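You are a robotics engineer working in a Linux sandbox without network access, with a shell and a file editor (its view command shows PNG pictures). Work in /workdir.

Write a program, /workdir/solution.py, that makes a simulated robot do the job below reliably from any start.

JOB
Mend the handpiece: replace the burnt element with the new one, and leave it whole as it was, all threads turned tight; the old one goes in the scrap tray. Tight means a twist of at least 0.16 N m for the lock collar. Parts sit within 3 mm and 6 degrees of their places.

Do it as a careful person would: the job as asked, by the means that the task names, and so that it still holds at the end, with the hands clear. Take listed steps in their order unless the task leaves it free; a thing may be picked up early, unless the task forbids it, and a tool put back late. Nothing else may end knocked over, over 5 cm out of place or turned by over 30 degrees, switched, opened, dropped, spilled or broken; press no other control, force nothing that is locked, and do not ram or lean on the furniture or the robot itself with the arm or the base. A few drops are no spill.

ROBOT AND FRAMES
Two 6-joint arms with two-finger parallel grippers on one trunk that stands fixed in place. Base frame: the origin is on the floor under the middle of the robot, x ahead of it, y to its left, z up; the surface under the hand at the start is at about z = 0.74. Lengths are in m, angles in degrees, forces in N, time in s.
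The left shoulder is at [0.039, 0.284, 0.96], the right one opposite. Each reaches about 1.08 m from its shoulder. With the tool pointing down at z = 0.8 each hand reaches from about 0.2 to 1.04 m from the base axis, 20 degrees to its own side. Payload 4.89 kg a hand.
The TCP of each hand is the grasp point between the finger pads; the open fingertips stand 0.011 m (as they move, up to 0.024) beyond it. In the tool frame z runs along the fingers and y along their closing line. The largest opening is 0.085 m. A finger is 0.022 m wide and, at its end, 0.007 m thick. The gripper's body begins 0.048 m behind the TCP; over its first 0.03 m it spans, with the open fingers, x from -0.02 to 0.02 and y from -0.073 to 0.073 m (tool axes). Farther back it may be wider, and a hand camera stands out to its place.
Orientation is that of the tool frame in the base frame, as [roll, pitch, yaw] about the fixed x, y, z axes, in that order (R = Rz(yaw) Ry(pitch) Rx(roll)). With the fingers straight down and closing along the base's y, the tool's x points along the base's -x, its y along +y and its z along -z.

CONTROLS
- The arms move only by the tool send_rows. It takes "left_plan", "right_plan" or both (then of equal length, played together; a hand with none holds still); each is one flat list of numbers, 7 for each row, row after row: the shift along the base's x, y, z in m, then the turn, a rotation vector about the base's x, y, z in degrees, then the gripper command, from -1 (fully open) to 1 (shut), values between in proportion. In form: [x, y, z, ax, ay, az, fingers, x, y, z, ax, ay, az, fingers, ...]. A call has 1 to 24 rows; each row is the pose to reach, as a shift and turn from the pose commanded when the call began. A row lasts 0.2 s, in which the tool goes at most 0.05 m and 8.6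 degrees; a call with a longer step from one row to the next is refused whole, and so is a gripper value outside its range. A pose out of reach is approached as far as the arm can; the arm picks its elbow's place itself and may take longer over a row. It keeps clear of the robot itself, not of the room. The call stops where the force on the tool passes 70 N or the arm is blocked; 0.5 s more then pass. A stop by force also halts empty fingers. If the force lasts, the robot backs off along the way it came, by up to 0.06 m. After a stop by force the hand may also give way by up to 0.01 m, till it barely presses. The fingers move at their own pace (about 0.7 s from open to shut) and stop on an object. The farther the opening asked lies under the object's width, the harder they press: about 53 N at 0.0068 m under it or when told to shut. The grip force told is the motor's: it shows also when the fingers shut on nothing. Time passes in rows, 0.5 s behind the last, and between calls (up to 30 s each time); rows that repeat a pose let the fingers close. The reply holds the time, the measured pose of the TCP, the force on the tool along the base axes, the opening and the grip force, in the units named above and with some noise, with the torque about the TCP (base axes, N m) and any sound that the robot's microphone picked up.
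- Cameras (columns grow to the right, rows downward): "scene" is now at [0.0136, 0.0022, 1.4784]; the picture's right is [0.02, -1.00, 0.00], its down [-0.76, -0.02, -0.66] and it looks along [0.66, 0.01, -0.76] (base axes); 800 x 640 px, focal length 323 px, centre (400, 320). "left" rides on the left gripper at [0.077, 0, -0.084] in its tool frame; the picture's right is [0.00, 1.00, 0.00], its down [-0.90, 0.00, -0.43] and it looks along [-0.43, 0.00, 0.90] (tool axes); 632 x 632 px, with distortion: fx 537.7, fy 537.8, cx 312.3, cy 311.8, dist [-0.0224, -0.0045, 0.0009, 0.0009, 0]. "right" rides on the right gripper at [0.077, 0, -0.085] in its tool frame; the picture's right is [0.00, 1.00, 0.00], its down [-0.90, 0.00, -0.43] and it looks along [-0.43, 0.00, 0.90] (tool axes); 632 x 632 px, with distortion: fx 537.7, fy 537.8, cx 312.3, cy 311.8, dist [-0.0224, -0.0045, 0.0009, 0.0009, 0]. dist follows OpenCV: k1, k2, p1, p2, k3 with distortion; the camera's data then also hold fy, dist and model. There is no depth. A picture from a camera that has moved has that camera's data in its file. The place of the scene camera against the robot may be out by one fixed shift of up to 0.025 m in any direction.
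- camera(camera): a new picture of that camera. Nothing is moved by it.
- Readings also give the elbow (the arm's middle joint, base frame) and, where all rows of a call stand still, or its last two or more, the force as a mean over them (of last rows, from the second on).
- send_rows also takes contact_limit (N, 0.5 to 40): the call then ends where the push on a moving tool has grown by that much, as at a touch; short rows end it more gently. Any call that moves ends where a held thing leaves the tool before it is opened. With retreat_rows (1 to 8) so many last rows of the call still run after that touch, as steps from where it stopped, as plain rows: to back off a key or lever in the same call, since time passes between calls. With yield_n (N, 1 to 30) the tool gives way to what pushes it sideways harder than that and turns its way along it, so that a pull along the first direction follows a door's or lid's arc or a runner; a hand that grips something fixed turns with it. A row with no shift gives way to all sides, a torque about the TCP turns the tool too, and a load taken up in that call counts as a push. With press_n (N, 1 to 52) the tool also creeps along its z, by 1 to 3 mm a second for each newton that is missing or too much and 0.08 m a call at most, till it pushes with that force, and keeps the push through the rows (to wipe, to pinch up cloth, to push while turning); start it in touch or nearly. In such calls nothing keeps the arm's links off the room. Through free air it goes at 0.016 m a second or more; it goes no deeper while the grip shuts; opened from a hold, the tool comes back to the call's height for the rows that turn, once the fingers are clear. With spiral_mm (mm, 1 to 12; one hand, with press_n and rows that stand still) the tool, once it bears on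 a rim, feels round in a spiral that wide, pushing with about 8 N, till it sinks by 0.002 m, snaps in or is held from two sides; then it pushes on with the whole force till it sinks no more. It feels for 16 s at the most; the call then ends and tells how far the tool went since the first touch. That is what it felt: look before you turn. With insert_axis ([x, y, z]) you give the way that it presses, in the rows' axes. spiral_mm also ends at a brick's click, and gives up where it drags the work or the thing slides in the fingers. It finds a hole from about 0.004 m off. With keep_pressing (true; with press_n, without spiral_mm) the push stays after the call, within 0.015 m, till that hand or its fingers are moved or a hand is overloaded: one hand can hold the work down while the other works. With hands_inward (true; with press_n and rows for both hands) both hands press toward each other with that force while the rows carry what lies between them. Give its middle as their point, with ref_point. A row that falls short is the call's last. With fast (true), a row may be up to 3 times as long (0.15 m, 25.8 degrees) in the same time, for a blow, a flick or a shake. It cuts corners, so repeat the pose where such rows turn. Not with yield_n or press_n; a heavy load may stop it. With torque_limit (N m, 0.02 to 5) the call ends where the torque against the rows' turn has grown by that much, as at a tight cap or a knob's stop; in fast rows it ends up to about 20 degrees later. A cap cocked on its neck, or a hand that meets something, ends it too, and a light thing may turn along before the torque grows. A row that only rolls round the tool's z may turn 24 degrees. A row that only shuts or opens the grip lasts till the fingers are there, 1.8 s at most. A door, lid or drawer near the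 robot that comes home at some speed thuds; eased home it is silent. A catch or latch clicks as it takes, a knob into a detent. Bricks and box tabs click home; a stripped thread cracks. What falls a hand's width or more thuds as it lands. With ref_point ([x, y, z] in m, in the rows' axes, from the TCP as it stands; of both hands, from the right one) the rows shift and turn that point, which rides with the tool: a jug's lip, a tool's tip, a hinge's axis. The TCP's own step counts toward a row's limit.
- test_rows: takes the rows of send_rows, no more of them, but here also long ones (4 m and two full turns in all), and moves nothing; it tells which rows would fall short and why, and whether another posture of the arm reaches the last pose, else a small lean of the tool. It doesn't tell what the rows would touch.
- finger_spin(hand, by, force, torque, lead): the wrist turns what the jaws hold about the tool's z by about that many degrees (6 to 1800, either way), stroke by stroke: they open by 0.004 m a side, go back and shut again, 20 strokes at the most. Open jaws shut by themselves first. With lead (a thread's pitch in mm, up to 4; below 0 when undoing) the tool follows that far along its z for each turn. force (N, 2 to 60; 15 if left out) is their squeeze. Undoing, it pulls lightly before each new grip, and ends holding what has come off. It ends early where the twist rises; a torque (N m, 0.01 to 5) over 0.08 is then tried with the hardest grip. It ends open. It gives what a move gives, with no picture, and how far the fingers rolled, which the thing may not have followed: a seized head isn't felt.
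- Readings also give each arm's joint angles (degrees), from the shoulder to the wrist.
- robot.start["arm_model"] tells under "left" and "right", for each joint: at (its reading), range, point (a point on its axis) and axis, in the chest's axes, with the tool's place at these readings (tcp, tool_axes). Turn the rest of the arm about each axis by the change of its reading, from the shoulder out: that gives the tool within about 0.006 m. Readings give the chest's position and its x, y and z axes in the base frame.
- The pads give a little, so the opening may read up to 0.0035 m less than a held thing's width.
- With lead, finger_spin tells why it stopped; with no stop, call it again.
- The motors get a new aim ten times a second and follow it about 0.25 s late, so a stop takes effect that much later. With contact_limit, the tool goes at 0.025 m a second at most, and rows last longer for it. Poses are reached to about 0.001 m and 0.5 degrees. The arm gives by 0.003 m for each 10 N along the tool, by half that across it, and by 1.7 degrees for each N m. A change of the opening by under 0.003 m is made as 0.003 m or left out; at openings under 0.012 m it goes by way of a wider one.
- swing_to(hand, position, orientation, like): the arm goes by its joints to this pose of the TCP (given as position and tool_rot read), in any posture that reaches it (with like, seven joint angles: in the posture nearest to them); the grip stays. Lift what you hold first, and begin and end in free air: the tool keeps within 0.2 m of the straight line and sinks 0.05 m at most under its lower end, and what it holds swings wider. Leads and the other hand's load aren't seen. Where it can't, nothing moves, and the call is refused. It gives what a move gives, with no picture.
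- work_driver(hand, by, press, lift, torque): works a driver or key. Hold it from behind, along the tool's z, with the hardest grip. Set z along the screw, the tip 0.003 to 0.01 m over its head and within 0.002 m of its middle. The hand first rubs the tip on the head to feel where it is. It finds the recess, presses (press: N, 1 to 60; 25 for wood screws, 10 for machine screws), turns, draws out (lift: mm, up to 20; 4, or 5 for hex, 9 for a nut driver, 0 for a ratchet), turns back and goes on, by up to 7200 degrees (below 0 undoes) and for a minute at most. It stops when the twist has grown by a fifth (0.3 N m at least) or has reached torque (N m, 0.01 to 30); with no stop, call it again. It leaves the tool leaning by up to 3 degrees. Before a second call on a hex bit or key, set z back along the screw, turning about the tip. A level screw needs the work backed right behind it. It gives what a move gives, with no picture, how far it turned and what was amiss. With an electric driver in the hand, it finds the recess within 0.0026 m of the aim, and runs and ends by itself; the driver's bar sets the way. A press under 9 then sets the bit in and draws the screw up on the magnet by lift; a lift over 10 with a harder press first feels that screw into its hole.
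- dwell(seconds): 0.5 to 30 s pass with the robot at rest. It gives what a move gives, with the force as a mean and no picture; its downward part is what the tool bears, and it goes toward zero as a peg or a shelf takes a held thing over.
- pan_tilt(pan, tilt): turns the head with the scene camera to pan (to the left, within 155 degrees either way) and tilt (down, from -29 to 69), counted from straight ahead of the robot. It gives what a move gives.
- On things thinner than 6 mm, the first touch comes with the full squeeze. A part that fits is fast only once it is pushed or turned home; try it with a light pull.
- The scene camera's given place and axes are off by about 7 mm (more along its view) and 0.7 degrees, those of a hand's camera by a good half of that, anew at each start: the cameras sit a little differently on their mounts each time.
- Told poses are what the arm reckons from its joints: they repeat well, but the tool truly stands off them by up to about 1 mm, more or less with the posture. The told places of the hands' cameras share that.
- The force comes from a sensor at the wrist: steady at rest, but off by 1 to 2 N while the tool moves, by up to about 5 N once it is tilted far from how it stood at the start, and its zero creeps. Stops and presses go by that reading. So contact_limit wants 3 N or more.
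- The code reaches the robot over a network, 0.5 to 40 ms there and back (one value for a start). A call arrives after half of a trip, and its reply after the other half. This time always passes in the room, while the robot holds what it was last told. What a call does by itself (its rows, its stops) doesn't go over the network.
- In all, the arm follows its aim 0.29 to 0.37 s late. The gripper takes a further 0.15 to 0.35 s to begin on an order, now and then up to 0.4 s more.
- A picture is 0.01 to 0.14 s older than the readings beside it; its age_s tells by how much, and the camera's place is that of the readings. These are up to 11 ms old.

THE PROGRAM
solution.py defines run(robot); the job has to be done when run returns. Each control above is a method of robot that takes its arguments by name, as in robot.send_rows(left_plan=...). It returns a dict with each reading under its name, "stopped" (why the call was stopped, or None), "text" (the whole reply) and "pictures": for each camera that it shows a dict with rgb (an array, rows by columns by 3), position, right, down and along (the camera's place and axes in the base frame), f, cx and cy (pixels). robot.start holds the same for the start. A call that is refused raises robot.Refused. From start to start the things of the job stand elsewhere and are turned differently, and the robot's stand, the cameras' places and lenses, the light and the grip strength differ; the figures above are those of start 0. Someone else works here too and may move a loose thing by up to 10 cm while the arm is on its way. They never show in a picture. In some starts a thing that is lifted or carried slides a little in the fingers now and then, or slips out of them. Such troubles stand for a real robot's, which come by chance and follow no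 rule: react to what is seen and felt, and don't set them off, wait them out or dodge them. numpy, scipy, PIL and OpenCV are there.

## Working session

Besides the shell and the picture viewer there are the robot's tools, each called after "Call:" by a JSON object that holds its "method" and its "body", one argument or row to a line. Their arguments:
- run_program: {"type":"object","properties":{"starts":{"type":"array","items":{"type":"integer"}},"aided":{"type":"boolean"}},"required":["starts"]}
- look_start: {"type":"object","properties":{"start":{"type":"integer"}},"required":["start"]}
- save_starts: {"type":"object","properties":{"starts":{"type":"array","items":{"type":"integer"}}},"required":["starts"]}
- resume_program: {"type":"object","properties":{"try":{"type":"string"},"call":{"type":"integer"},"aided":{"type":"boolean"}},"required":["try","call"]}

Start 0 reads:
clock: 0.0
left_position: [0.5175, 0.2149, 1.2178]
left_tool_rot: [180.0, 0.0, -180.0]
left_force: [0.2, -0.2, 0.0]
left_torque: [0.02, 0.02, 0.0]
left_opening: 0.0852
left_finger_force: 0.1
left_joint angles: [8.6, -0.2, 0.0, 79.3, 79.0, 90.0, 8.6]
left_elbow: [0.057, 0.413, 1.3849]
right_position: [0.5068, -0.2392, 1.1941]
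right_tool_rot: [-180.0, 0.0, -180.0]
right_force: [0.3, -0.1, -0.1]
right_torque: [0.01, 0.05, 0.0]
right_opening: 0.0852
right_finger_force: 0.1
right_joint angles: [5.9, -3.5, 0.0, 85.9, 82.4, 90.0, 5.9]
right_elbow: [0.034, -0.4157, 1.3841]
chest position: [0.0, 0.0001, 0.9601]
chest axes: [[1.0, -0.0001, 0.0], [0.0001, 1.0, 0.0], [0.0, 0.0, 1.0]]
head pan, tilt: [1.2, 49.0]
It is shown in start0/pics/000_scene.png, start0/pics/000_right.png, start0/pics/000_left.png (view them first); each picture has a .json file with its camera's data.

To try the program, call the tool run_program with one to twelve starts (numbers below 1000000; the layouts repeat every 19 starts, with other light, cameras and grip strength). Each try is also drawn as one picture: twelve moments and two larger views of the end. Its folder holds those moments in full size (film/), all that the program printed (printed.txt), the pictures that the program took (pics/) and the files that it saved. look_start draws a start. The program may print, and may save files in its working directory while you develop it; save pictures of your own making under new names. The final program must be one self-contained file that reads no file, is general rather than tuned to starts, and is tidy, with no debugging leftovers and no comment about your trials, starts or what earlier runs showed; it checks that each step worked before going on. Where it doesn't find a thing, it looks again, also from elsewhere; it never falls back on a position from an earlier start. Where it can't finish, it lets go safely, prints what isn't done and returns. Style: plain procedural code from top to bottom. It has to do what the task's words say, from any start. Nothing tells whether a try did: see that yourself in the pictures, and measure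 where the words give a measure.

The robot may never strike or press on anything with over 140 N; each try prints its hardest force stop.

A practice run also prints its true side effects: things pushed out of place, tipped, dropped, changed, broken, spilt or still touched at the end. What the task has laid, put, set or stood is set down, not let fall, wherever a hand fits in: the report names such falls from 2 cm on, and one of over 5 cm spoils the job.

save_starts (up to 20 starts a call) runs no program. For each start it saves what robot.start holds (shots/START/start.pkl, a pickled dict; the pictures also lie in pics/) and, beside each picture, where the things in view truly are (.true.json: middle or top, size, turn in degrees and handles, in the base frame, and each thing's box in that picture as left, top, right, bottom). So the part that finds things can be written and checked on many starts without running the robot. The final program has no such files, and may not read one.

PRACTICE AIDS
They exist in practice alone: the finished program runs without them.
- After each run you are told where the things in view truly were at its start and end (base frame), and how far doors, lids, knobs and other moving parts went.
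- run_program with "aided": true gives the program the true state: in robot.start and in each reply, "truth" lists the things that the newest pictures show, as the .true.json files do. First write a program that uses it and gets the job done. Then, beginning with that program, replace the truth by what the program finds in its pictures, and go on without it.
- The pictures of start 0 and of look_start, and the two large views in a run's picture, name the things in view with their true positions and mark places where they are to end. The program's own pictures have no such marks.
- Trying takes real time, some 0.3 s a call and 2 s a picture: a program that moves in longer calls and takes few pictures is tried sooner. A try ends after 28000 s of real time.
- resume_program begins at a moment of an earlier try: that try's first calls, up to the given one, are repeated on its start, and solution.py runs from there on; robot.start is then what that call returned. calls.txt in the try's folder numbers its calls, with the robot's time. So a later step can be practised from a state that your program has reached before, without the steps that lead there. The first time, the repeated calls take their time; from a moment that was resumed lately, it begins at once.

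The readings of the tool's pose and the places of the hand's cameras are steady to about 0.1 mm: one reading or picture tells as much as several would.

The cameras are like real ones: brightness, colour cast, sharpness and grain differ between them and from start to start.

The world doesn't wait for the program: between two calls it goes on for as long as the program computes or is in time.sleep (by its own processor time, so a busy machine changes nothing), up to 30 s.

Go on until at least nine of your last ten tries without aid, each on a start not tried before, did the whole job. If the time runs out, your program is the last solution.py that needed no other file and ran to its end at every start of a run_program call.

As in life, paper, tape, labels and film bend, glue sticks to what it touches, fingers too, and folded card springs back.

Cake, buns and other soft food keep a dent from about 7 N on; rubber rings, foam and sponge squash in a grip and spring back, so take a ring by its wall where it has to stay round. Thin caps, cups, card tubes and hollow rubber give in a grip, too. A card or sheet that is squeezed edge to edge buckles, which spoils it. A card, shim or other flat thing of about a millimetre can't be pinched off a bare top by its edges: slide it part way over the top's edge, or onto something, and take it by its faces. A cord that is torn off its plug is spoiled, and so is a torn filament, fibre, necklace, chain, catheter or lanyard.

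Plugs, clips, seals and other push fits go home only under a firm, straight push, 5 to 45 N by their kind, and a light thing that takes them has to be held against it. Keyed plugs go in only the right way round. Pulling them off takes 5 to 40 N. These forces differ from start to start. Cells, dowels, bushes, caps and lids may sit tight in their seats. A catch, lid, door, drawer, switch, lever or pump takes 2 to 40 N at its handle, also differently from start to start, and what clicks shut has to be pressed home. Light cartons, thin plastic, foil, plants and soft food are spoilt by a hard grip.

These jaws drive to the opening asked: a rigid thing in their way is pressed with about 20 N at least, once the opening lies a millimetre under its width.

```bash
cd /workdir; ls -laR . | head -50; cat start0/pics/*.json; nproc; python3 -V
```

```text
.:
total 16
drwxr-xr-x  4 agent agent 4096 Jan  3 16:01 .
drwxr-xr-x 22 root  root  4096 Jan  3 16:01 ..
drwxr-xr-x  2 agent agent 4096 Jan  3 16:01 pics
drwxr-xr-x  3 agent agent 4096 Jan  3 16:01 start0

./pics:
total 8
drwxr-xr-x 2 agent agent 4096 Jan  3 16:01 .
drwxr-xr-x 4 agent agent 4096 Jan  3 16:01 ..

./start0:
total 12
drwxr-xr-x 3 agent agent 4096 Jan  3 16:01 .
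drwxr-xr-x 4 agent agent 4096 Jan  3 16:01 ..
drwxr-xr-x 2 agent agent 4096 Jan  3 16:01 pics

./start0/pics:
total 1672
drwxr-xr-x 2 agent agent   4096 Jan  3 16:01 .
drwxr-xr-x 3 agent agent   4096 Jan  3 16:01 ..
-rw-r--r-- 1 agent agent    274 Jan  1  1970 000_left.json
-rw-r--r-- 1 agent agent 527815 Jan  1  1970 000_left.png
-rw-r--r-- 1 agent agent    275 Jan  1  1970 000_right.json
-rw-r--r-- 1 agent agent 496353 Jan  1  1970 000_right.png
-rw-r--r-- 1 agent agent    196 Jan  1  1970 000_scene.json
-rw-r--r-- 1 agent agent 662623 Jan  1  1970 000_scene.png
{"position": [0.4408, 0.2151, 1.3026], "right": [0.0006, 1.0, 0.0013], "down": [0.9021, -0.0011, 0.4314], "along": [0.4314, 0.0009, -0.9021], "f": 537.7, "cx": 312.3, "cy": 311.8, "fy": 537.8, "dist": [-0.0224, -0.0045, 0.0009, 0.0009, 0], "model": "radial", "age_s": 0.025}{"position": [0.4311, -0.2392, 1.2786], "right": [0.0004, 1.0, 0.0018], "down": [0.9023, -0.0011, 0.4311], "along": [0.4311, 0.0015, -0.9023], "f": 537.7, "cx": 312.3, "cy": 311.8, "fy": 537.8, "dist": [-0.0224, -0.0045, 0.0009, 0.0009, 0], "model": "radial", "age_s": 0.024}{"position": [0.0136, 0.0022, 1.4784], "right": [0.0211, -0.9998, 0.0], "down": [-0.7551, -0.016, -0.6554], "along": [0.6553, 0.0138, -0.7552], "f": 323.3, "cx": 400.0, "cy": 320.0, "age_s": 0.03}2
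Python 3.13.15
```

View /workdir/start0/pics/000_scene.png

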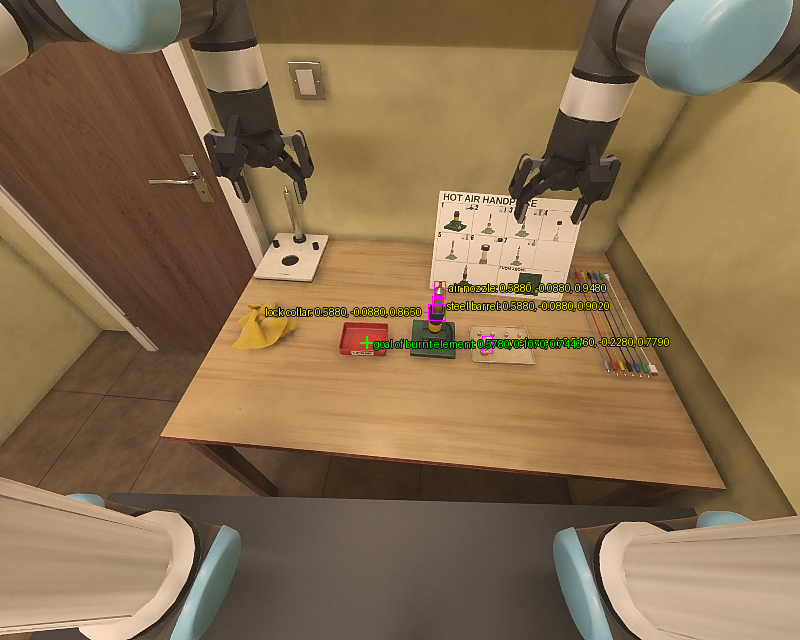

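View /workdir/start0/pics/000_right.png

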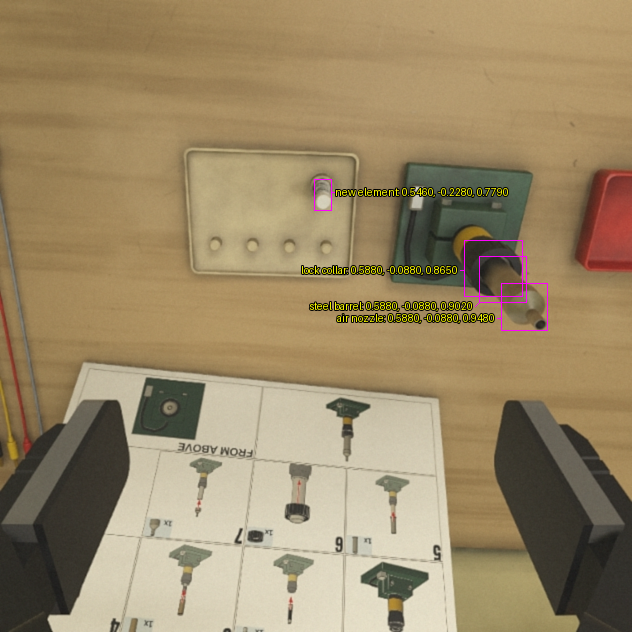

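View /workdir/start0/pics/000_left.png

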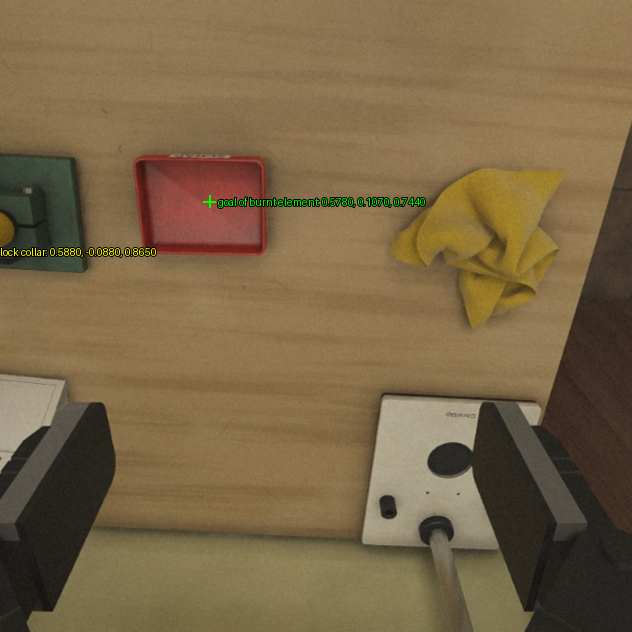

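Call:
{"method": "save_starts", "body": {
  "starts": [0,1,2,3,4,5,6,7,8,9,10,11,12,13,14,15,16,17,18]
}}

```text
shots/0: start.pkl, pics/000_scene.true.json, pics/000_right.true.json, pics/000_left.true.json
shots/1: start.pkl, pics/000_scene.true.json, pics/000_right.true.json, pics/000_left.true.json
shots/2: start.pkl, pics/000_scene.true.json, pics/000_right.true.json, pics/000_left.true.json
shots/3: start.pkl, pics/000_scene.true.json, pics/000_right.true.json, pics/000_left.true.json
shots/4: start.pkl, pics/000_scene.true.json, pics/000_right.true.json, pics/000_left.true.json
shots/5: start.pkl, pics/000_scene.true.json, pics/000_right.true.json, pics/000_left.true.json
shots/6: start.pkl, pics/000_scene.true.json, pics/000_right.true.json, pics/000_left.true.json
shots/7: start.pkl, pics/000_scene.true.json, pics/000_right.true.json, pics/000_left.true.json
shots/8: start.pkl, pics/000_scene.true.json, pics/000_right.true.json, pics/000_left.true.json
shots/9: start.pkl, pics/000_scene.true.json, pics/000_right.true.json, pics/000_left.true.json
shots/10: start.pkl, pics/000_scene.true.json, pics/000_right.true.json, pics/000_left.true.json
shots/11: start.pkl, pics/000_scene.true.json, pics/000_right.true.json, pics/000_left.true.json
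shots/12: start.pkl, pics/000_scene.true.json, pics/000_right.true.json, pics/000_left.true.json
shots/13: start.pkl, pics/000_scene.true.json, pics/000_right.true.json, pics/000_left.true.json
shots/14: start.pkl, pics/000_scene.true.json, pics/000_right.true.json, pics/000_left.true.json
shots/15: start.pkl, pics/000_scene.true.json, pics/000_right.true.json, pics/000_left.true.json
shots/16: start.pkl, pics/000_scene.true.json, pics/000_right.true.json, pics/000_left.true.json
shots/17: start.pkl, pics/000_scene.true.json, pics/000_right.true.json, pics/000_left.true.json
shots/18: start.pkl, pics/000_scene.true.json, pics/000_right.true.json, pics/000_left.true.json
```

```bash
cd /workdir; ls -R shots/0; for f in shots/0/pics/*.true.json; do echo $f; cat $f; echo; done; python3 -c "
import pickle
d=pickle.load(open('shots/0/start.pkl','rb'))
for k,v in d.items():
    if k!='pictures': print(k,v)
for k,v in d['pictures'].items(): print(k,{a:(b if a!='rgb' else b.shape) for a,b in v.items()})
"; pip list 2>/dev/null
```

```text
shots/0:
pics
start.pkl

shots/0/pics:
000_left.json
000_left.png
000_left.true.json
000_right.json
000_right.png
000_right.true.json
000_scene.json
000_scene.png
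000_scene.true.json
shots/0/pics/000_left.true.json
{"time_s": 0.0, "things": [{"name": "steel barrel", "centre": [0.588, -0.088, 0.902], "size": [0.029, 0.029, 0.076], "yaw": -94.0, "tilt": 0, "foot_top_z": [0.864, 0.94]}, {"name": "new element", "centre": [0.546, -0.228, 0.779], "size": [0.016, 0.016, 0.07], "yaw": -92.0, "tilt": 0, "foot_top_z": [0.744, 0.814]}, {"name": "lock collar", "centre": [0.588, -0.088, 0.865], "size": [0.042, 0.042, 0.019], "yaw": -94.0, "tilt": 0, "foot_top_z": [0.856, 0.875], "box": [-13, 243, -12, 258]}, {"name": "air nozzle", "centre": [0.588, -0.088, 0.948], "size": [0.027, 0.027, 0.04], "yaw": -94.0, "tilt": 0, "foot_top_z": [0.928, 0.968]}, {"name": "scrap tray", "top": [0.578, 0.107, 0.744], "size": [0.124, 0.094], "yaw": -91.0}]}
shots/0/pics/000_right.true.json
{"time_s": 0.0, "things": [{"name": "steel barrel", "centre": [0.588, -0.088, 0.902], "size": [0.029, 0.029, 0.076], "yaw": -94.0, "tilt": 0, "foot_top_z": [0.864, 0.94], "box": [479, 256, 526, 302]}, {"name": "new element", "centre": [0.546, -0.228, 0.779], "size": [0.016, 0.016, 0.07], "yaw": -92.0, "tilt": 0, "foot_top_z": [0.744, 0.814], "box": [314, 179, 331, 210]}, {"name": "lock collar", "centre": [0.588, -0.088, 0.865], "size": [0.042, 0.042, 0.019], "yaw": -94.0, "tilt": 0, "foot_top_z": [0.856, 0.875], "box": [464, 240, 522, 296]}, {"name": "air nozzle", "centre": [0.588, -0.088, 0.948], "size": [0.027, 0.027, 0.04], "yaw": -94.0, "tilt": 0, "foot_top_z": [0.928, 0.968], "box": [501, 283, 547, 330]}, {"name": "scrap tray", "top": [0.578, 0.107, 0.744], "size": [0.124, 0.094], "yaw": -91.0}]}
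shots/0/pics/000_scene.true.json
{"time_s": 0.0, "things": [{"name": "steel barrel", "centre": [0.588, -0.088, 0.902], "size": [0.029, 0.029, 0.076], "yaw": -94.0, "tilt": 0, "foot_top_z": [0.864, 0.94], "box": [432, 296, 443, 313]}, {"name": "new element", "centre": [0.546, -0.228, 0.779], "size": [0.016, 0.016, 0.07], "yaw": -92.0, "tilt": 0, "foot_top_z": [0.744, 0.814], "box": [482, 336, 492, 353]}, {"name": "lock collar", "centre": [0.588, -0.088, 0.865], "size": [0.042, 0.042, 0.019], "yaw": -94.0, "tilt": 0, "foot_top_z": [0.856, 0.875], "box": [428, 304, 445, 320]}, {"name": "air nozzle", "centre": [0.588, -0.088, 0.948], "size": [0.027, 0.027, 0.04], "yaw": -94.0, "tilt": 0, "foot_top_z": [0.928, 0.968], "box": [434, 281, 445, 298]}, {"name": "scrap tray", "top": [0.578, 0.107, 0.744], "size": [0.124, 0.094], "yaw": -91.0}]}
stopped None
text clock: 0.0
left_position: [0.5175, 0.2149, 1.2178]
left_tool_rot: [180.0, 0.0, -180.0]
left_force: [0.2, -0.2, 0.0]
left_torque: [0.02, 0.02, 0.0]
left_opening: 0.0852
left_finger_force: 0.1
left_joint angles: [8.6, -0.2, 0.0, 79.3, 79.0, 90.0, 8.6]
left_elbow: [0.057, 0.413, 1.3849]
right_position: [0.5068, -0.2392, 1.1941]
right_tool_rot: [-180.0, 0.0, -180.0]
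right_force: [0.3, -0.1, -0.1]
right_torque: [0.01, 0.05, 0.0]
right_opening: 0.0852
right_finger_force: 0.1
right_joint angles: [5.9, -3.5, 0.0, 85.9, 82.4, 90.0, 5.9]
right_elbow: [0.034, -0.4157, 1.3841]
chest position: [0.0, 0.0001, 0.9601]
chest axes: [[1.0, -0.0001, 0.0], [0.0001, 1.0, 0.0], [0.0, 0.0, 1.0]]
head pan, tilt: [1.2, 49.0]
clock 0.0
left_position [0.5175, 0.2149, 1.2178]
left_tool_rot [180.0, 0.0, -180.0]
left_force [0.2, -0.2, 0.0]
left_torque [0.02, 0.02, 0.0]
left_opening 0.0852
left_finger_force 0.1
left_joint angles [8.6, -0.2, 0.0, 79.3, 79.0, 90.0, 8.6]
left_elbow [0.057, 0.413, 1.3849]
right_position [0.5068, -0.2392, 1.1941]
right_tool_rot [-180.0, 0.0, -180.0]
right_force [0.3, -0.1, -0.1]
right_torque [0.01, 0.05, 0.0]
right_opening 0.0852
right_finger_force 0.1
right_joint angles [5.9, -3.5, 0.0, 85.9, 82.4, 90.0, 5.9]
right_elbow [0.034, -0.4157, 1.3841]
chest position [0.0, 0.0001, 0.9601]
chest axes [[1.0, -0.0001, 0.0], [0.0001, 1.0, 0.0], [0.0, 0.0, 1.0]]
head pan, tilt [1.2, 49.0]
arm_model {'left': {'at': [8.63, -0.24, 0.01, 79.25, 79.03, 89.97, 8.59], 'range': [[-170.0, 170.0], [-95.0, 112.0], [0.0, 0.0], [2.0, 164.0], [-66.0, 273.0], [-170.0, 170.0], [-175.0, 175.0]], 'point': [[0.06, 0.42, 0.0], [0.0393, 0.2836, 0.0], [0.0393, 0.2836, 0.0], [0.0572, 0.4133, 0.425], [0.4377, 0.3556, 0.4997], [0.4186, 0.2301, 0.4997], [0.5175, 0.215, 0.3997]], 'axis': [[0.0, 0.0, -1.0], [0.15, 0.9887, 0.0], [0.0, 0.0, 0.0], [0.15, 0.9887, 0.0], [-0.15, -0.9887, 0.0], [0.9887, -0.15, 0.0002], [-0.0001, 0.0005, 1.0]], 'slides': [False, False, False, False, False, False, False], 'tcp': [0.5175, 0.2149, 0.2577], 'tool_axes': [[-1.0, 0.0006, -0.0001], [0.0006, 1.0, -0.0005], [0.0001, -0.0005, -1.0]]}, 'right': {'at': [5.88, -3.47, 0.0, 85.85, 82.37, 89.99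, 5.89], 'range': [[-170.0, 170.0], [-95.0, 112.0], [0.0, 0.0], [2.0, 164.0], [-66.0, 273.0], [-170.0, 170.0], [-175.0, 175.0]], 'point': [[0.06, -0.42, 0.0], [0.0459, -0.2827, 0.0], [0.0459, -0.2827, 0.0], [0.0337, -0.4157, 0.4242], [0.4202, -0.3759, 0.4762], [0.4072, -0.2496, 0.4762], [0.5066, -0.2393, 0.3762]], 'axis': [[0.0, 0.0, 1.0], [-0.1024, 0.9947, 0.0], [0.0, 0.0, 0.0], [-0.1024, 0.9947, 0.0], [0.1024, -0.9947, 0.0], [-0.9947, -0.1024, 0.0002], [-0.0002, 0.0001, -1.0]], 'slides': [False, False, False, False, False, False, False], 'tcp': [0.5066, -0.2393, 0.2341], 'tool_axes': [[-1.0, 0.0002, 0.0002], [0.0002, 1.0, 0.0001], [-0.0002, 0.0001, -1.0]]}}
scene {'position': array([0.0136, 0.0022, 1.4784]), 'right': array([ 0.0211, -0.9998,  0.    ]), 'down': array([-0.7551, -0.016 , -0.6554]), 'along': array([ 0.6553,  0.0138, -0.7552]), 'f': 323.3, 'cx': 400.0, 'cy': 320.0, 'age_s': 0.03, 'rgb': (640, 800, 3)}
right {'position': array([ 0.4311, -0.2392,  1.2786]), 'right': array([4.0e-04, 1.0e+00, 1.8e-03]), 'down': array([ 0.9023, -0.0011,  0.4311]), 'along': array([ 0.4311,  0.0015, -0.9023]), 'f': 537.7, 'cx': 312.3, 'cy': 311.8, 'fy': 537.8, 'dist': array([-0.0224, -0.0045,  0.0009,  0.0009,  0.    ]), 'model': 'radial', 'age_s': 0.024, 'rgb': (632, 632, 3)}
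left {'position': array([0.4408, 0.2151, 1.3026]), 'right': array([6.0e-04, 1.0e+00, 1.3e-03]), 'down': array([ 0.9021, -0.0011,  0.4314]), 'along': array([ 4.314e-01,  9.000e-04, -9.021e-01]), 'f': 537.7, 'cx': 312.3, 'cy': 311.8, 'fy': 537.8, 'dist': array([-0.0224, -0.0045,  0.0009,  0.0009,  0.    ]), 'model': 'radial', 'age_s': 0.025, 'rgb': (632, 632, 3)}
```

```bash
cd /workdir; mkdir -p v; python3 -c "
import cv2,numpy as np
for g in range(2):
  ims=[]
  for s in range(g*10,min(19,g*10+10)):
    im=cv2.imread(f'shots/{s}/pics/000_scene.png')[130:490,100:700].copy()
    cv2.putText(im,str(s),(5,25),0,1,(0,255,255),2)
    ims.append(im)
  while len(ims)<12: ims.append(ims[0]*0)
  cv2.imwrite(f'v/sc{g}.png',np.vstack([np.hstack(ims[i*3:i*3+3]) for i in range(4)]))
"
```

```text
(no output)
```

View /workdir/v/sc0.png

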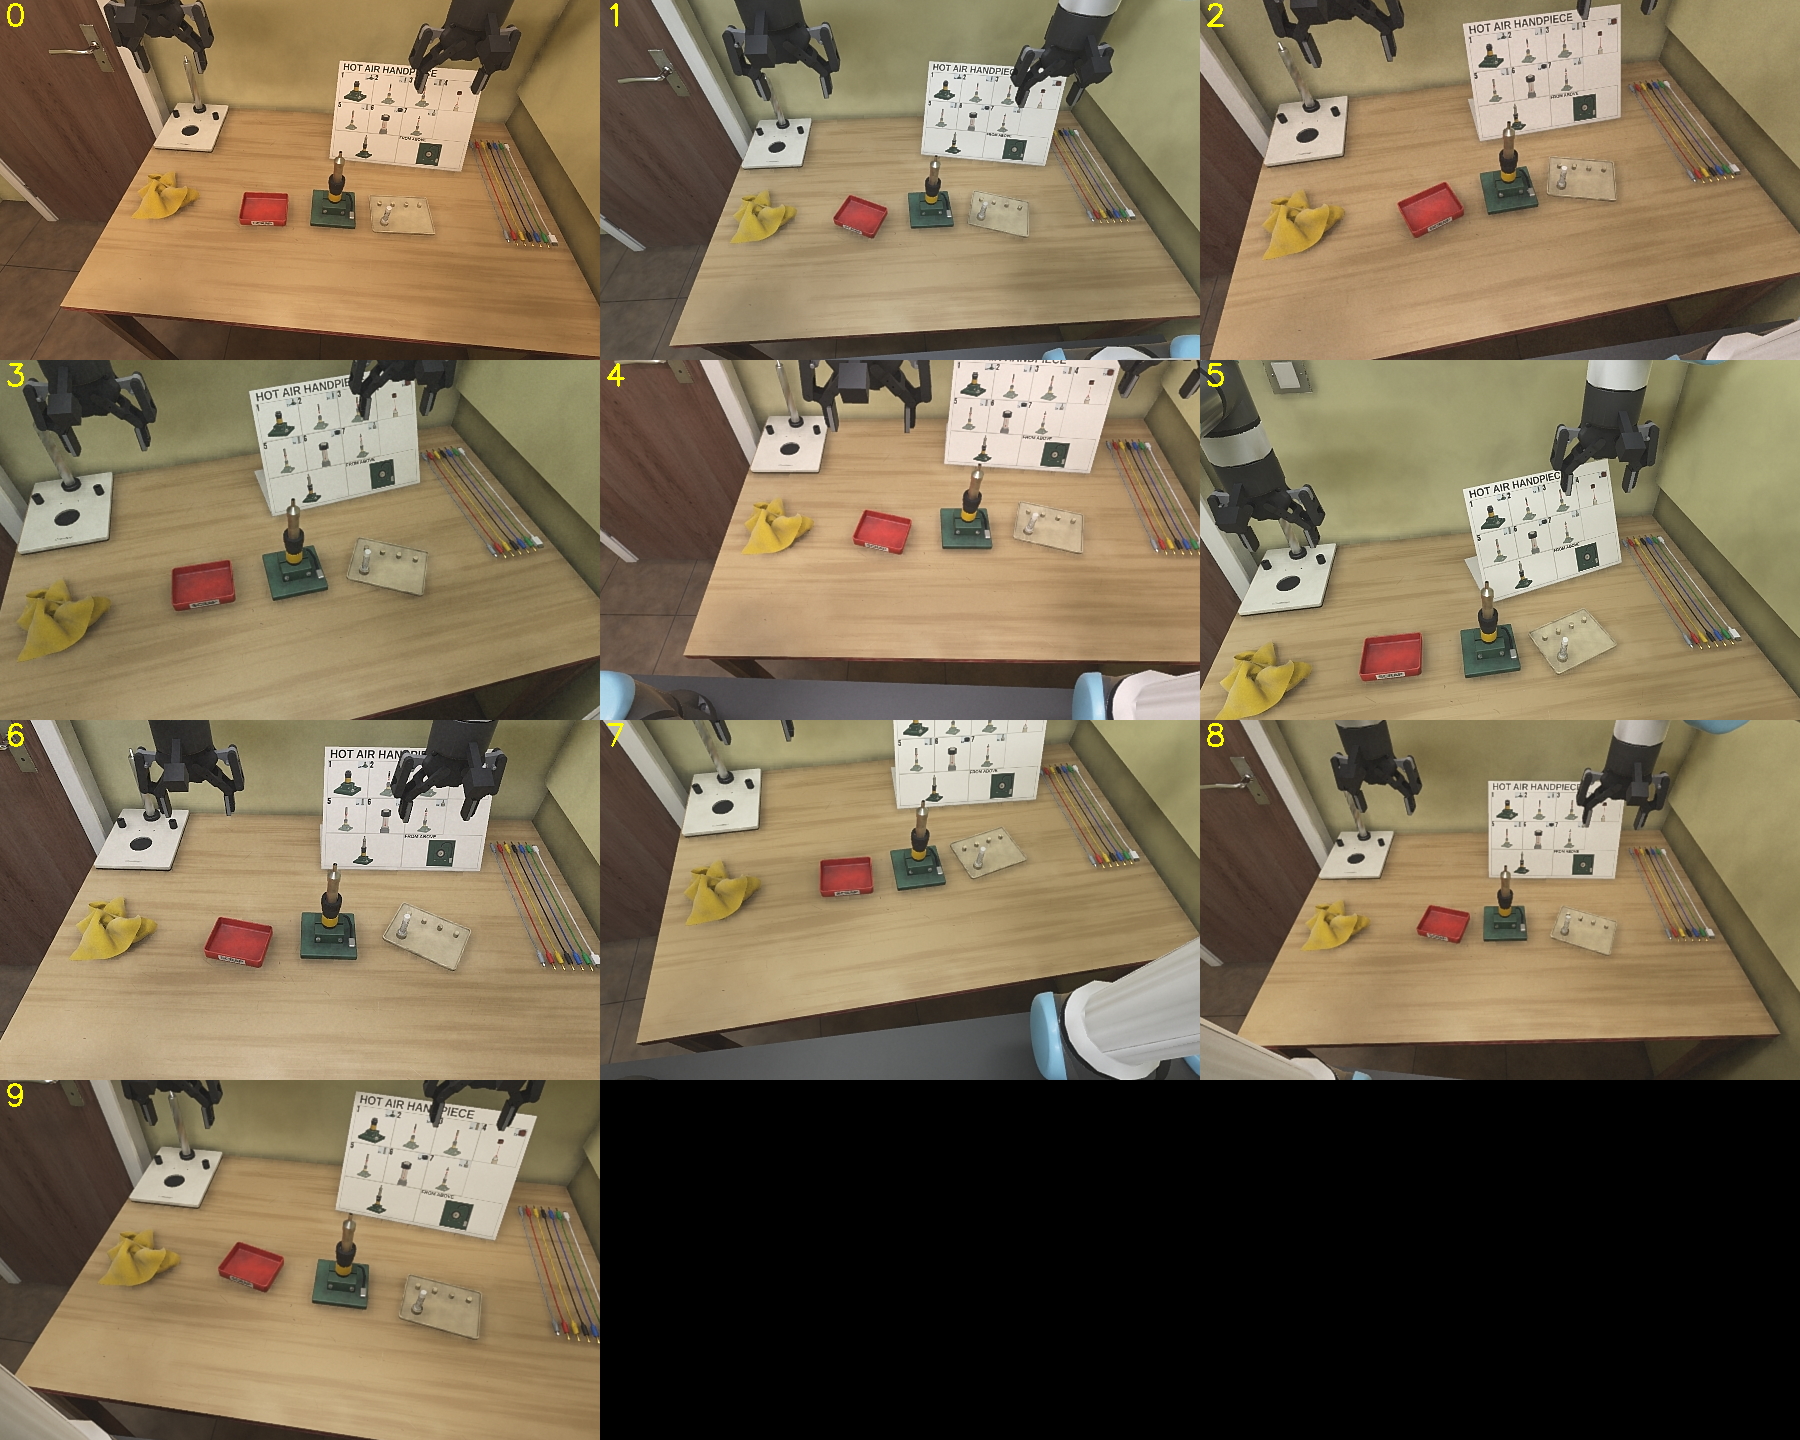

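View /workdir/v/sc1.png

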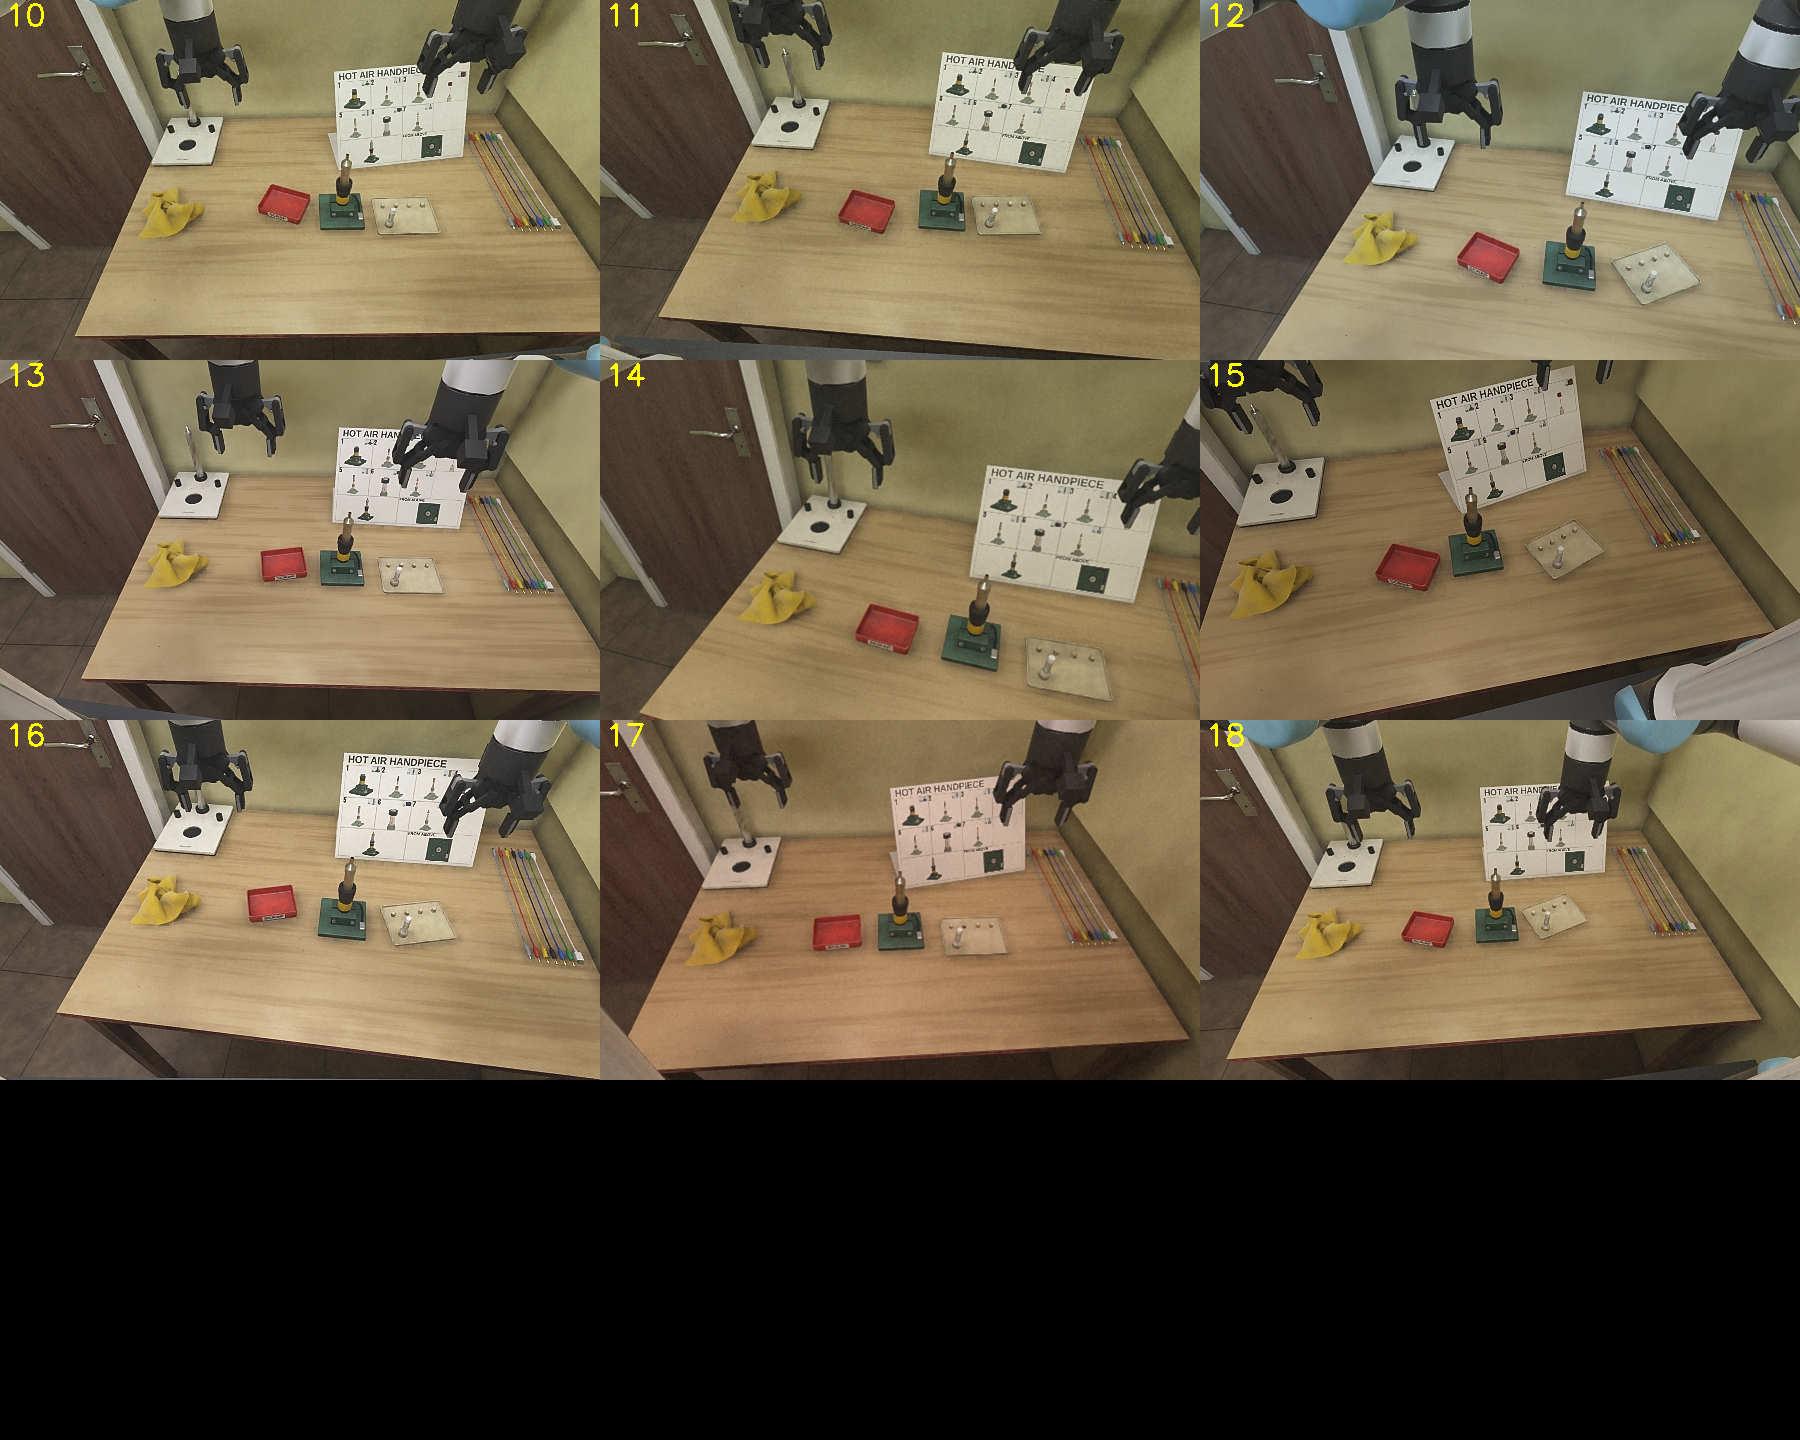

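```bash
cd /workdir; python3 -c "
import json,pickle
for s in range(19):
    t={x['name']:x for x in json.load(open(f'shots/{s}/pics/000_scene.true.json'))['things']}
    d=pickle.load(open(f'shots/{s}/start.pkl','rb'))
    print(s,[ (k[:9],v.get('centre',v.get('top')),v['yaw']) for k,v in t.items() if k not in('steel barrel','air nozzle')], d['right_position'],d['right_tool_rot'],d['left_position'], d['chest position'], list(t))
for s in range(19):
    t={x['name']:x for x in json.load(open(f'shots/{s}/pics/000_scene.true.json'))['things']}
    print(s,[(v['size'],v.get('foot_top_z')) for v in t.values()])
"
cat > solution.py <<'EOF'
import numpy as np
from scipy.spatial.transform import Rotation as Rot
import pickle
def run(robot):
    st={'r':robot.start}
    def pose():
        r=st['r']
        return np.array(r['right_position']),Rot.from_euler('xyz',r['right_tool_rot'],degrees=True)
    def go(p,R,g=-1):
        p0,R0=pose()
        d=np.array(p)-p0; rv=np.degrees((R*R0.inv()).as_rotvec())
        n=int(max(np.linalg.norm(d)/0.045,np.linalg.norm(rv)/8)+1)
        rows=[]
        for i in range(1,n+1): rows+=list(d*i/n)+list(rv*i/n)+[g]
        rows+=rows[-7:]
        st['r']=robot.send_rows(right_plan=[float(x) for x in rows]); print(st['r']['text'], list(st['r'].get('pictures',{})))
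    def shot():
        r=robot.camera(camera='right'); print(r['text'], r.keys())
    def RR(yaw,pitch): return Rot.from_euler('z',yaw,degrees=True)*Rot.from_euler('y',-pitch,degrees=True)*Rot.from_euler('xyz',[180,0,180],degrees=True)
    def look(campos,yaw,pitch):
        R=RR(yaw,pitch); go(np.array(campos)-R.apply([0.077,0,-0.085]),R); shot()
    print(robot.start.get('truth'))
    look([0.56,-0.25,1.08],0,25)
    look([0.64,-0.18,1.06],0,25)
    look([0.64,-0.32,1.06],0,25)
    look([0.60,-0.25,0.96],0,25)
    look([0.48,-0.25,0.96],0,0)
    look([0.40,-0.25,0.90],0,25)
    look([0.38,-0.088,0.98],0,40)
    look([0.38,-0.088,1.15],0,20)
    look([0.53,-0.088,1.15],0,0)
EOF
```

```text
0 [('new eleme', [0.546, -0.228, 0.779], -92.0), ('lock coll', [0.588, -0.088, 0.865], -94.0), ('scrap tra', [0.578, 0.107, 0.744], -91.0)] [0.5068, -0.2392, 1.1941] [-180.0, 0.0, -180.0] [0.5175, 0.2149, 1.2178] [0.0, 0.0001, 0.9601] ['steel barrel', 'new element', 'lock collar', 'air nozzle', 'scrap tray']
1 [('new eleme', [0.515, -0.264, 0.779], -110.0), ('lock coll', [0.552, -0.119, 0.865], -91.0), ('scrap tra', [0.538, 0.086, 0.744], -118.0), ('spares tr', [0.528, -0.322, 0.75], -110.0), ('clamped h', [0.552, -0.119, 0.802], -91.0)] [0.4796, -0.2903, 1.1655] [180.0, 0.0, -179.9] [0.4543, 0.135, 1.2181] [-0.0, 0.0001, 0.9598] ['steel barrel', 'new element', 'lock collar', 'air nozzle', 'scrap tray', 'spares tray', 'clamped handle']
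2 [('new eleme', [0.565, -0.231, 0.779], -105.0), ('lock coll', [0.569, -0.097, 0.865], -87.0), ('scrap tra', [0.534, 0.094, 0.744], -67.0)] [0.5067, -0.2386, 1.218] [-180.0, 0.0, 180.0] [0.4581, 0.1267, 1.2091] [0.0001, 0.0, 0.96] ['steel barrel', 'new element', 'lock collar', 'air nozzle', 'scrap tray']
3 [('new eleme', [0.567, -0.248, 0.779], -114.0), ('lock coll', [0.582, -0.091, 0.865], -84.0), ('scrap tra', [0.57, 0.11, 0.754], -86.0), ('clamped h', [0.582, -0.091, 0.802], -84.0), ('spares tr', [0.576, -0.307, 0.75], -114.0)] [0.5616, -0.2462, 1.1514] [-179.9, 0.0, 179.9] [0.534, 0.1699, 1.1469] [0.0, 0.0002, 0.96] ['steel barrel', 'new element', 'lock collar', 'air nozzle', 'scrap tray', 'clamped handle', 'spares tray']
4 [('new eleme', [0.563, -0.286, 0.779], -105.0), ('lock coll', [0.566, -0.124, 0.865], -89.0), ('scrap tra', [0.546, 0.088, 0.744], -104.0), ('spares tr', [0.581, -0.342, 0.75], -105.0)] [0.5209, -0.3548, 1.1671] [180.0, -0.1, 180.0] [0.3817, 0.0691, 1.2079] [0.0, -0.0001, 0.9602] ['steel barrel', 'new element', 'lock collar', 'air nozzle', 'scrap tray', 'spares tray']Traceback (most recent call last):
  File "<string>", line 6, in <module>
    print(s,[ (k[:9],v.get('centre',v.get('top')),v['yaw']) for k,v in t.items() if k not in('steel barrel','air nozzle')], d['right_position'],d['right_tool_rot'],d['left_position'], d['chest position'], list(t))
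                                                  ~^^^^^^^
KeyError: 'yaw'
```

Call:
{"method": "run_program", "body": {
  "starts": [0],
  "aided": true
}}

```text
start 0: the program ran to its end; ended at 16 s after 18 calls; force stops 0; side effects: none; picture: runs/002_start0/film.png
truly, at the start (base frame, m): steel barrel middle [0.588, -0.088, 0.902], turned -94.0 degrees; new element middle [0.546, -0.228, 0.779], turned -92.0 degrees; lock collar middle [0.588, -0.088, 0.865], turned -94.0 degrees; air nozzle middle [0.588, -0.088, 0.948], turned -94.0 degrees; scrap tray top [0.578, 0.107, 0.744], turned -91.0 degrees
truly, at the end (base frame, m): steel barrel middle [0.588, -0.088, 0.902], turned -94.0 degrees; new element middle [0.546, -0.228, 0.779], turned -92.0 degrees; lock collar middle [0.588, -0.088, 0.865], turned -94.0 degrees; air nozzle middle [0.588, -0.088, 0.948], turned -94.0 degrees; scrap tray top [0.578, 0.107, 0.744], turned -91.0 degrees; clamped handle middle [0.588, -0.088, 0.802], turned -94.0 degrees; scrap tray middle [0.578, 0.107, 0.754], turned -91.0 degrees; spares tray middle [0.576, -0.279, 0.75], turned -92.0 degrees; handpiece leaflet middle [0.871, -0.305, 0.873], turned -97.0 degrees
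.215, 1.2178]
left_tool_rot: [180.0, 0.0, -180.0]
left_force: [0.0, -0.8, -0.4]
left_torque: [0.13, 0.0, -0.02]
left_opening: 0.0852
left_finger_force: 0.2
left_joint angles: [8.6, -0.3, 0.0, 79.3, 79.0, 90.0, 8.6]
left_elbow: [0.057, 0.413, 1.3849]
right_position: [0.4938, -0.0872, 0.9647]
right_tool_rot: [179.8, 40.2, 180.0]
right_force: [0.6, -0.3, -0.5]
right_torque: [0.04, -0.01, -0.02]
right_opening: 0.0852
right_finger_force: 0.1
right_joint angles: [32.0, 8.8, 0.0, 128.7, 173.1, 109.8, 25.5]
right_elbow: [0.111, -0.3801, 1.38]
right joints allow a turn about the tool's z of: [150.0, -200.0]
chest position: [0.0, 0.0001, 0.9601]
chest axes: [[1.0, 0.0, 0.0], [0.0, 1.0, 0.0], [0.0, 0.0, 1.0]]
head pan, tilt: [1.2, 49.0] []
taken dict_keys(['stopped', 'text', 'taken', 'truth', 'pictures'])
clock: 14.0
left_position: [0.5174, 0.2149, 1.2178]
left_tool_rot: [180.0, 0.0, -180.0]
left_force: [-0.1, -0.5, 0.5]
left_torque: [0.08, 0.0, -0.01]
left_opening: 0.0852
left_finger_force: 0.1
left_joint angles: [8.6, -0.2, 0.0, 79.3, 79.0, 90.0, 8.6]
left_elbow: [0.057, 0.413, 1.3849]
right_position: [0.481, -0.0885, 1.0968]
right_tool_rot: [179.9, 19.9, 179.8]
right_force: [0.6, -0.7, -0.8]
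right_torque: [0.1, 0.06, 0.02]
right_opening: 0.0852
right_finger_force: 0.0
right_joint angles: [28.0, -3.0, 0.0, 106.3, 121.1, 99.2, 26.7]
right_elbow: [0.0371, -0.424, 1.384]
right joints allow a turn about the tool's z of: [140.0, -200.0]
chest position: [0.0, 0.0001, 0.9601]
chest axes: [[1.0, 0.0, 0.0], [0.0, 1.0, 0.0], [0.0, 0.0, 1.0]]
head pan, tilt: [1.2, 49.0] []
taken dict_keys(['stopped', 'text', 'taken', 'truth', 'pictures'])
clock: 15.6
left_position: [0.5175, 0.215, 1.2178]
left_tool_rot: [180.0, 0.0, -180.0]
left_force: [0.3, -0.6, -0.1]
left_torque: [0.1, 0.06, 0.0]
left_opening: 0.0852
left_finger_force: 0.0
left_joint angles: [8.6, -0.2, 0.0, 79.3, 79.0, 90.0, 8.6]
left_elbow: [0.057, 0.413, 1.3849]
right_position: [0.6071, -0.0883, 1.0645]
right_tool_rot: [-179.9, 0.0, 179.9]
right_force: [0.6, 0.4, -0.5]
right_torque: [-0.05, 0.09, 0.02]
right_opening: 0.0852
right_finger_force: 0.0
right_joint angles: [19.1, 18.9, 0.0, 79.2, 98.1, 90.1, 19.3]
right_elbow: [0.188, -0.3679, 1.3621]
right joints allow a turn about the tool's z of: [150.0, -190.0]
chest position: [0.0, 0.0001, 0.9601]
chest axes: [[1.0, 0.0001, 0.0001], [-0.0001, 1.0, 0.0], [-0.0001, 0.0, 1.0]]
head pan, tilt: [1.2, 49.0] []
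taken dict_keys(['stopped', 'text', 'taken', 'truth', 'pictures'])
```

```bash
cd /workdir; ls runs/002_start0 runs/002_start0/pics; cat runs/002_start0/calls.txt | cut -c1-200; head -c 1500 runs/002_start0/printed.txt; cat > mont.py <<'EOF'
import sys,cv2,numpy as np
def mont(out,files,cols=3,scale=1,rot=False,crop=None):
    ims=[]
    for f in files:
        im=cv2.imread(f)
        if crop: im=im[crop[1]:crop[3],crop[0]:crop[2]]
        if rot: im=im[::-1,::-1]
        im=cv2.resize(im,None,fx=scale,fy=scale,interpolation=cv2.INTER_CUBIC if scale>1 else cv2.INTER_AREA)
        cv2.putText(im,f.split('/')[1][:14]+' '+f.split('/')[-1][:-4],(3,14),0,0.45,(0,255,255),1)
        ims.append(im)
    h=max(i.shape[0] for i in ims); w=max(i.shape[1] for i in ims)
    ims=[cv2.copyMakeBorder(i,0,h-i.shape[0],0,w-i.shape[1],0) for i in ims]
    while len(ims)%cols: ims.append(ims[0]*0)
    cv2.imwrite(out,np.vstack([np.hstack(ims[i:i+cols]) for i in range(0,len(ims),cols)]))
if __name__=='__main__':
    import argparse
    a=argparse.ArgumentParser(); a.add_argument('out'); a.add_argument('files',nargs='+'); a.add_argument('-c',type=int,default=3); a.add_argument('-s',type=float,default=1); a.add_argument('-r',action='store_true'); a.add_argument('-x',type=int,nargs=4)
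    a=a.parse_args(); mont(a.out,a.files,a.c,a.s,a.r,a.x)
EOF
python3 mont.py v/a.png $(ls runs/002_start0/pics/*right.png | tail -9) -r
```

```text
runs/002_start0:
calls.txt
film
film.png
pics
printed.txt
solution.py

runs/002_start0/pics:
000_left.json
000_left.png
000_right.json
000_right.png
000_scene.json
000_scene.png
002_right.json
002_right.png
004_right.json
004_right.png
007_right.json
007_right.png
009_right.json
009_right.png
011_right.json
011_right.png
014_right.json
014_right.png
016_right.json
016_right.png
018_right.json
018_right.png
021_right.json
021_right.png
1 2.0 s send_rows
2 2.0 s camera
3 3.5 s send_rows
4 3.6 s camera
5 5.3 s send_rows
6 5.3 s camera
7 6.9 s send_rows
8 6.9 s camera
9 8.7 s send_rows
10 8.7 s camera
11 10.4 s send_rows
12 10.5 s camera
13 12.4 s send_rows
14 12.4 s camera
15 14.0 s send_rows
16 14.0 s camera
17 15.6 s send_rows
18 15.6 s camera
[{'name': 'steel barrel', 'centre': [0.588, -0.088, 0.902], 'size': [0.029, 0.029, 0.076], 'yaw': -94.0, 'tilt': 0, 'foot_top_z': [0.864, 0.94]}, {'name': 'new element', 'centre': [0.546, -0.228, 0.779], 'size': [0.016, 0.016, 0.07], 'yaw': -92.0, 'tilt': 0, 'foot_top_z': [0.744, 0.814]}, {'name': 'lock collar', 'centre': [0.588, -0.088, 0.865], 'size': [0.042, 0.042, 0.019], 'yaw': -94.0, 'tilt': 0, 'foot_top_z': [0.856, 0.875]}, {'name': 'air nozzle', 'centre': [0.588, -0.088, 0.948], 'size': [0.027, 0.027, 0.04], 'yaw': -94.0, 'tilt': 0, 'foot_top_z': [0.928, 0.968]}, {'name': 'scrap tray', 'top': [0.578, 0.107, 0.744], 'size': [0.124, 0.094], 'yaw': -91.0}]
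clock: 2.0
left_position: [0.5175, 0.2149, 1.2178]
left_tool_rot: [180.0, 0.0, -180.0]
left_force: [0.2, -0.2, 0.1]
left_torque: [0.04, 0.02, 0.01]
left_opening: 0.0852
left_finger_force: 0.1
left_joint angles: [8.6, -0.2, 0.0, 79.3, 79.0, 90.0, 8.6]
left_elbow: [0.057, 0.413, 1.3849]
right_position: [0.6655, -0.2502, 1.036]
right_tool_rot: [-180.0, 24.9, 180.0]
right_force: [0.0, -0.4, 0.2]
right_torque: [0.08, 0.01, 0.0]
right_opening: 0.0852
right_finger_force: 0.1
right_joint angles: [4.0, 9.2, 0.0, 105.8, 139.9, 91.7, 3.6]
right_elbow: [0.128, -0.408, 1.379]
right joints allow a turn about the tool's z of: [170.0, -170.0]
chest position: [0.0, 0.0001, 0.9601]
chest axes: [[1.0, 0.0, 0.0], [0.0, 1.0, 0.0], [0.0, 0.0, 1.0]]
head pan, tilt: [1.2, 49.0] []
taken dict_keys(['stopped', 'text', 'taken', 'truth', 'picture
```

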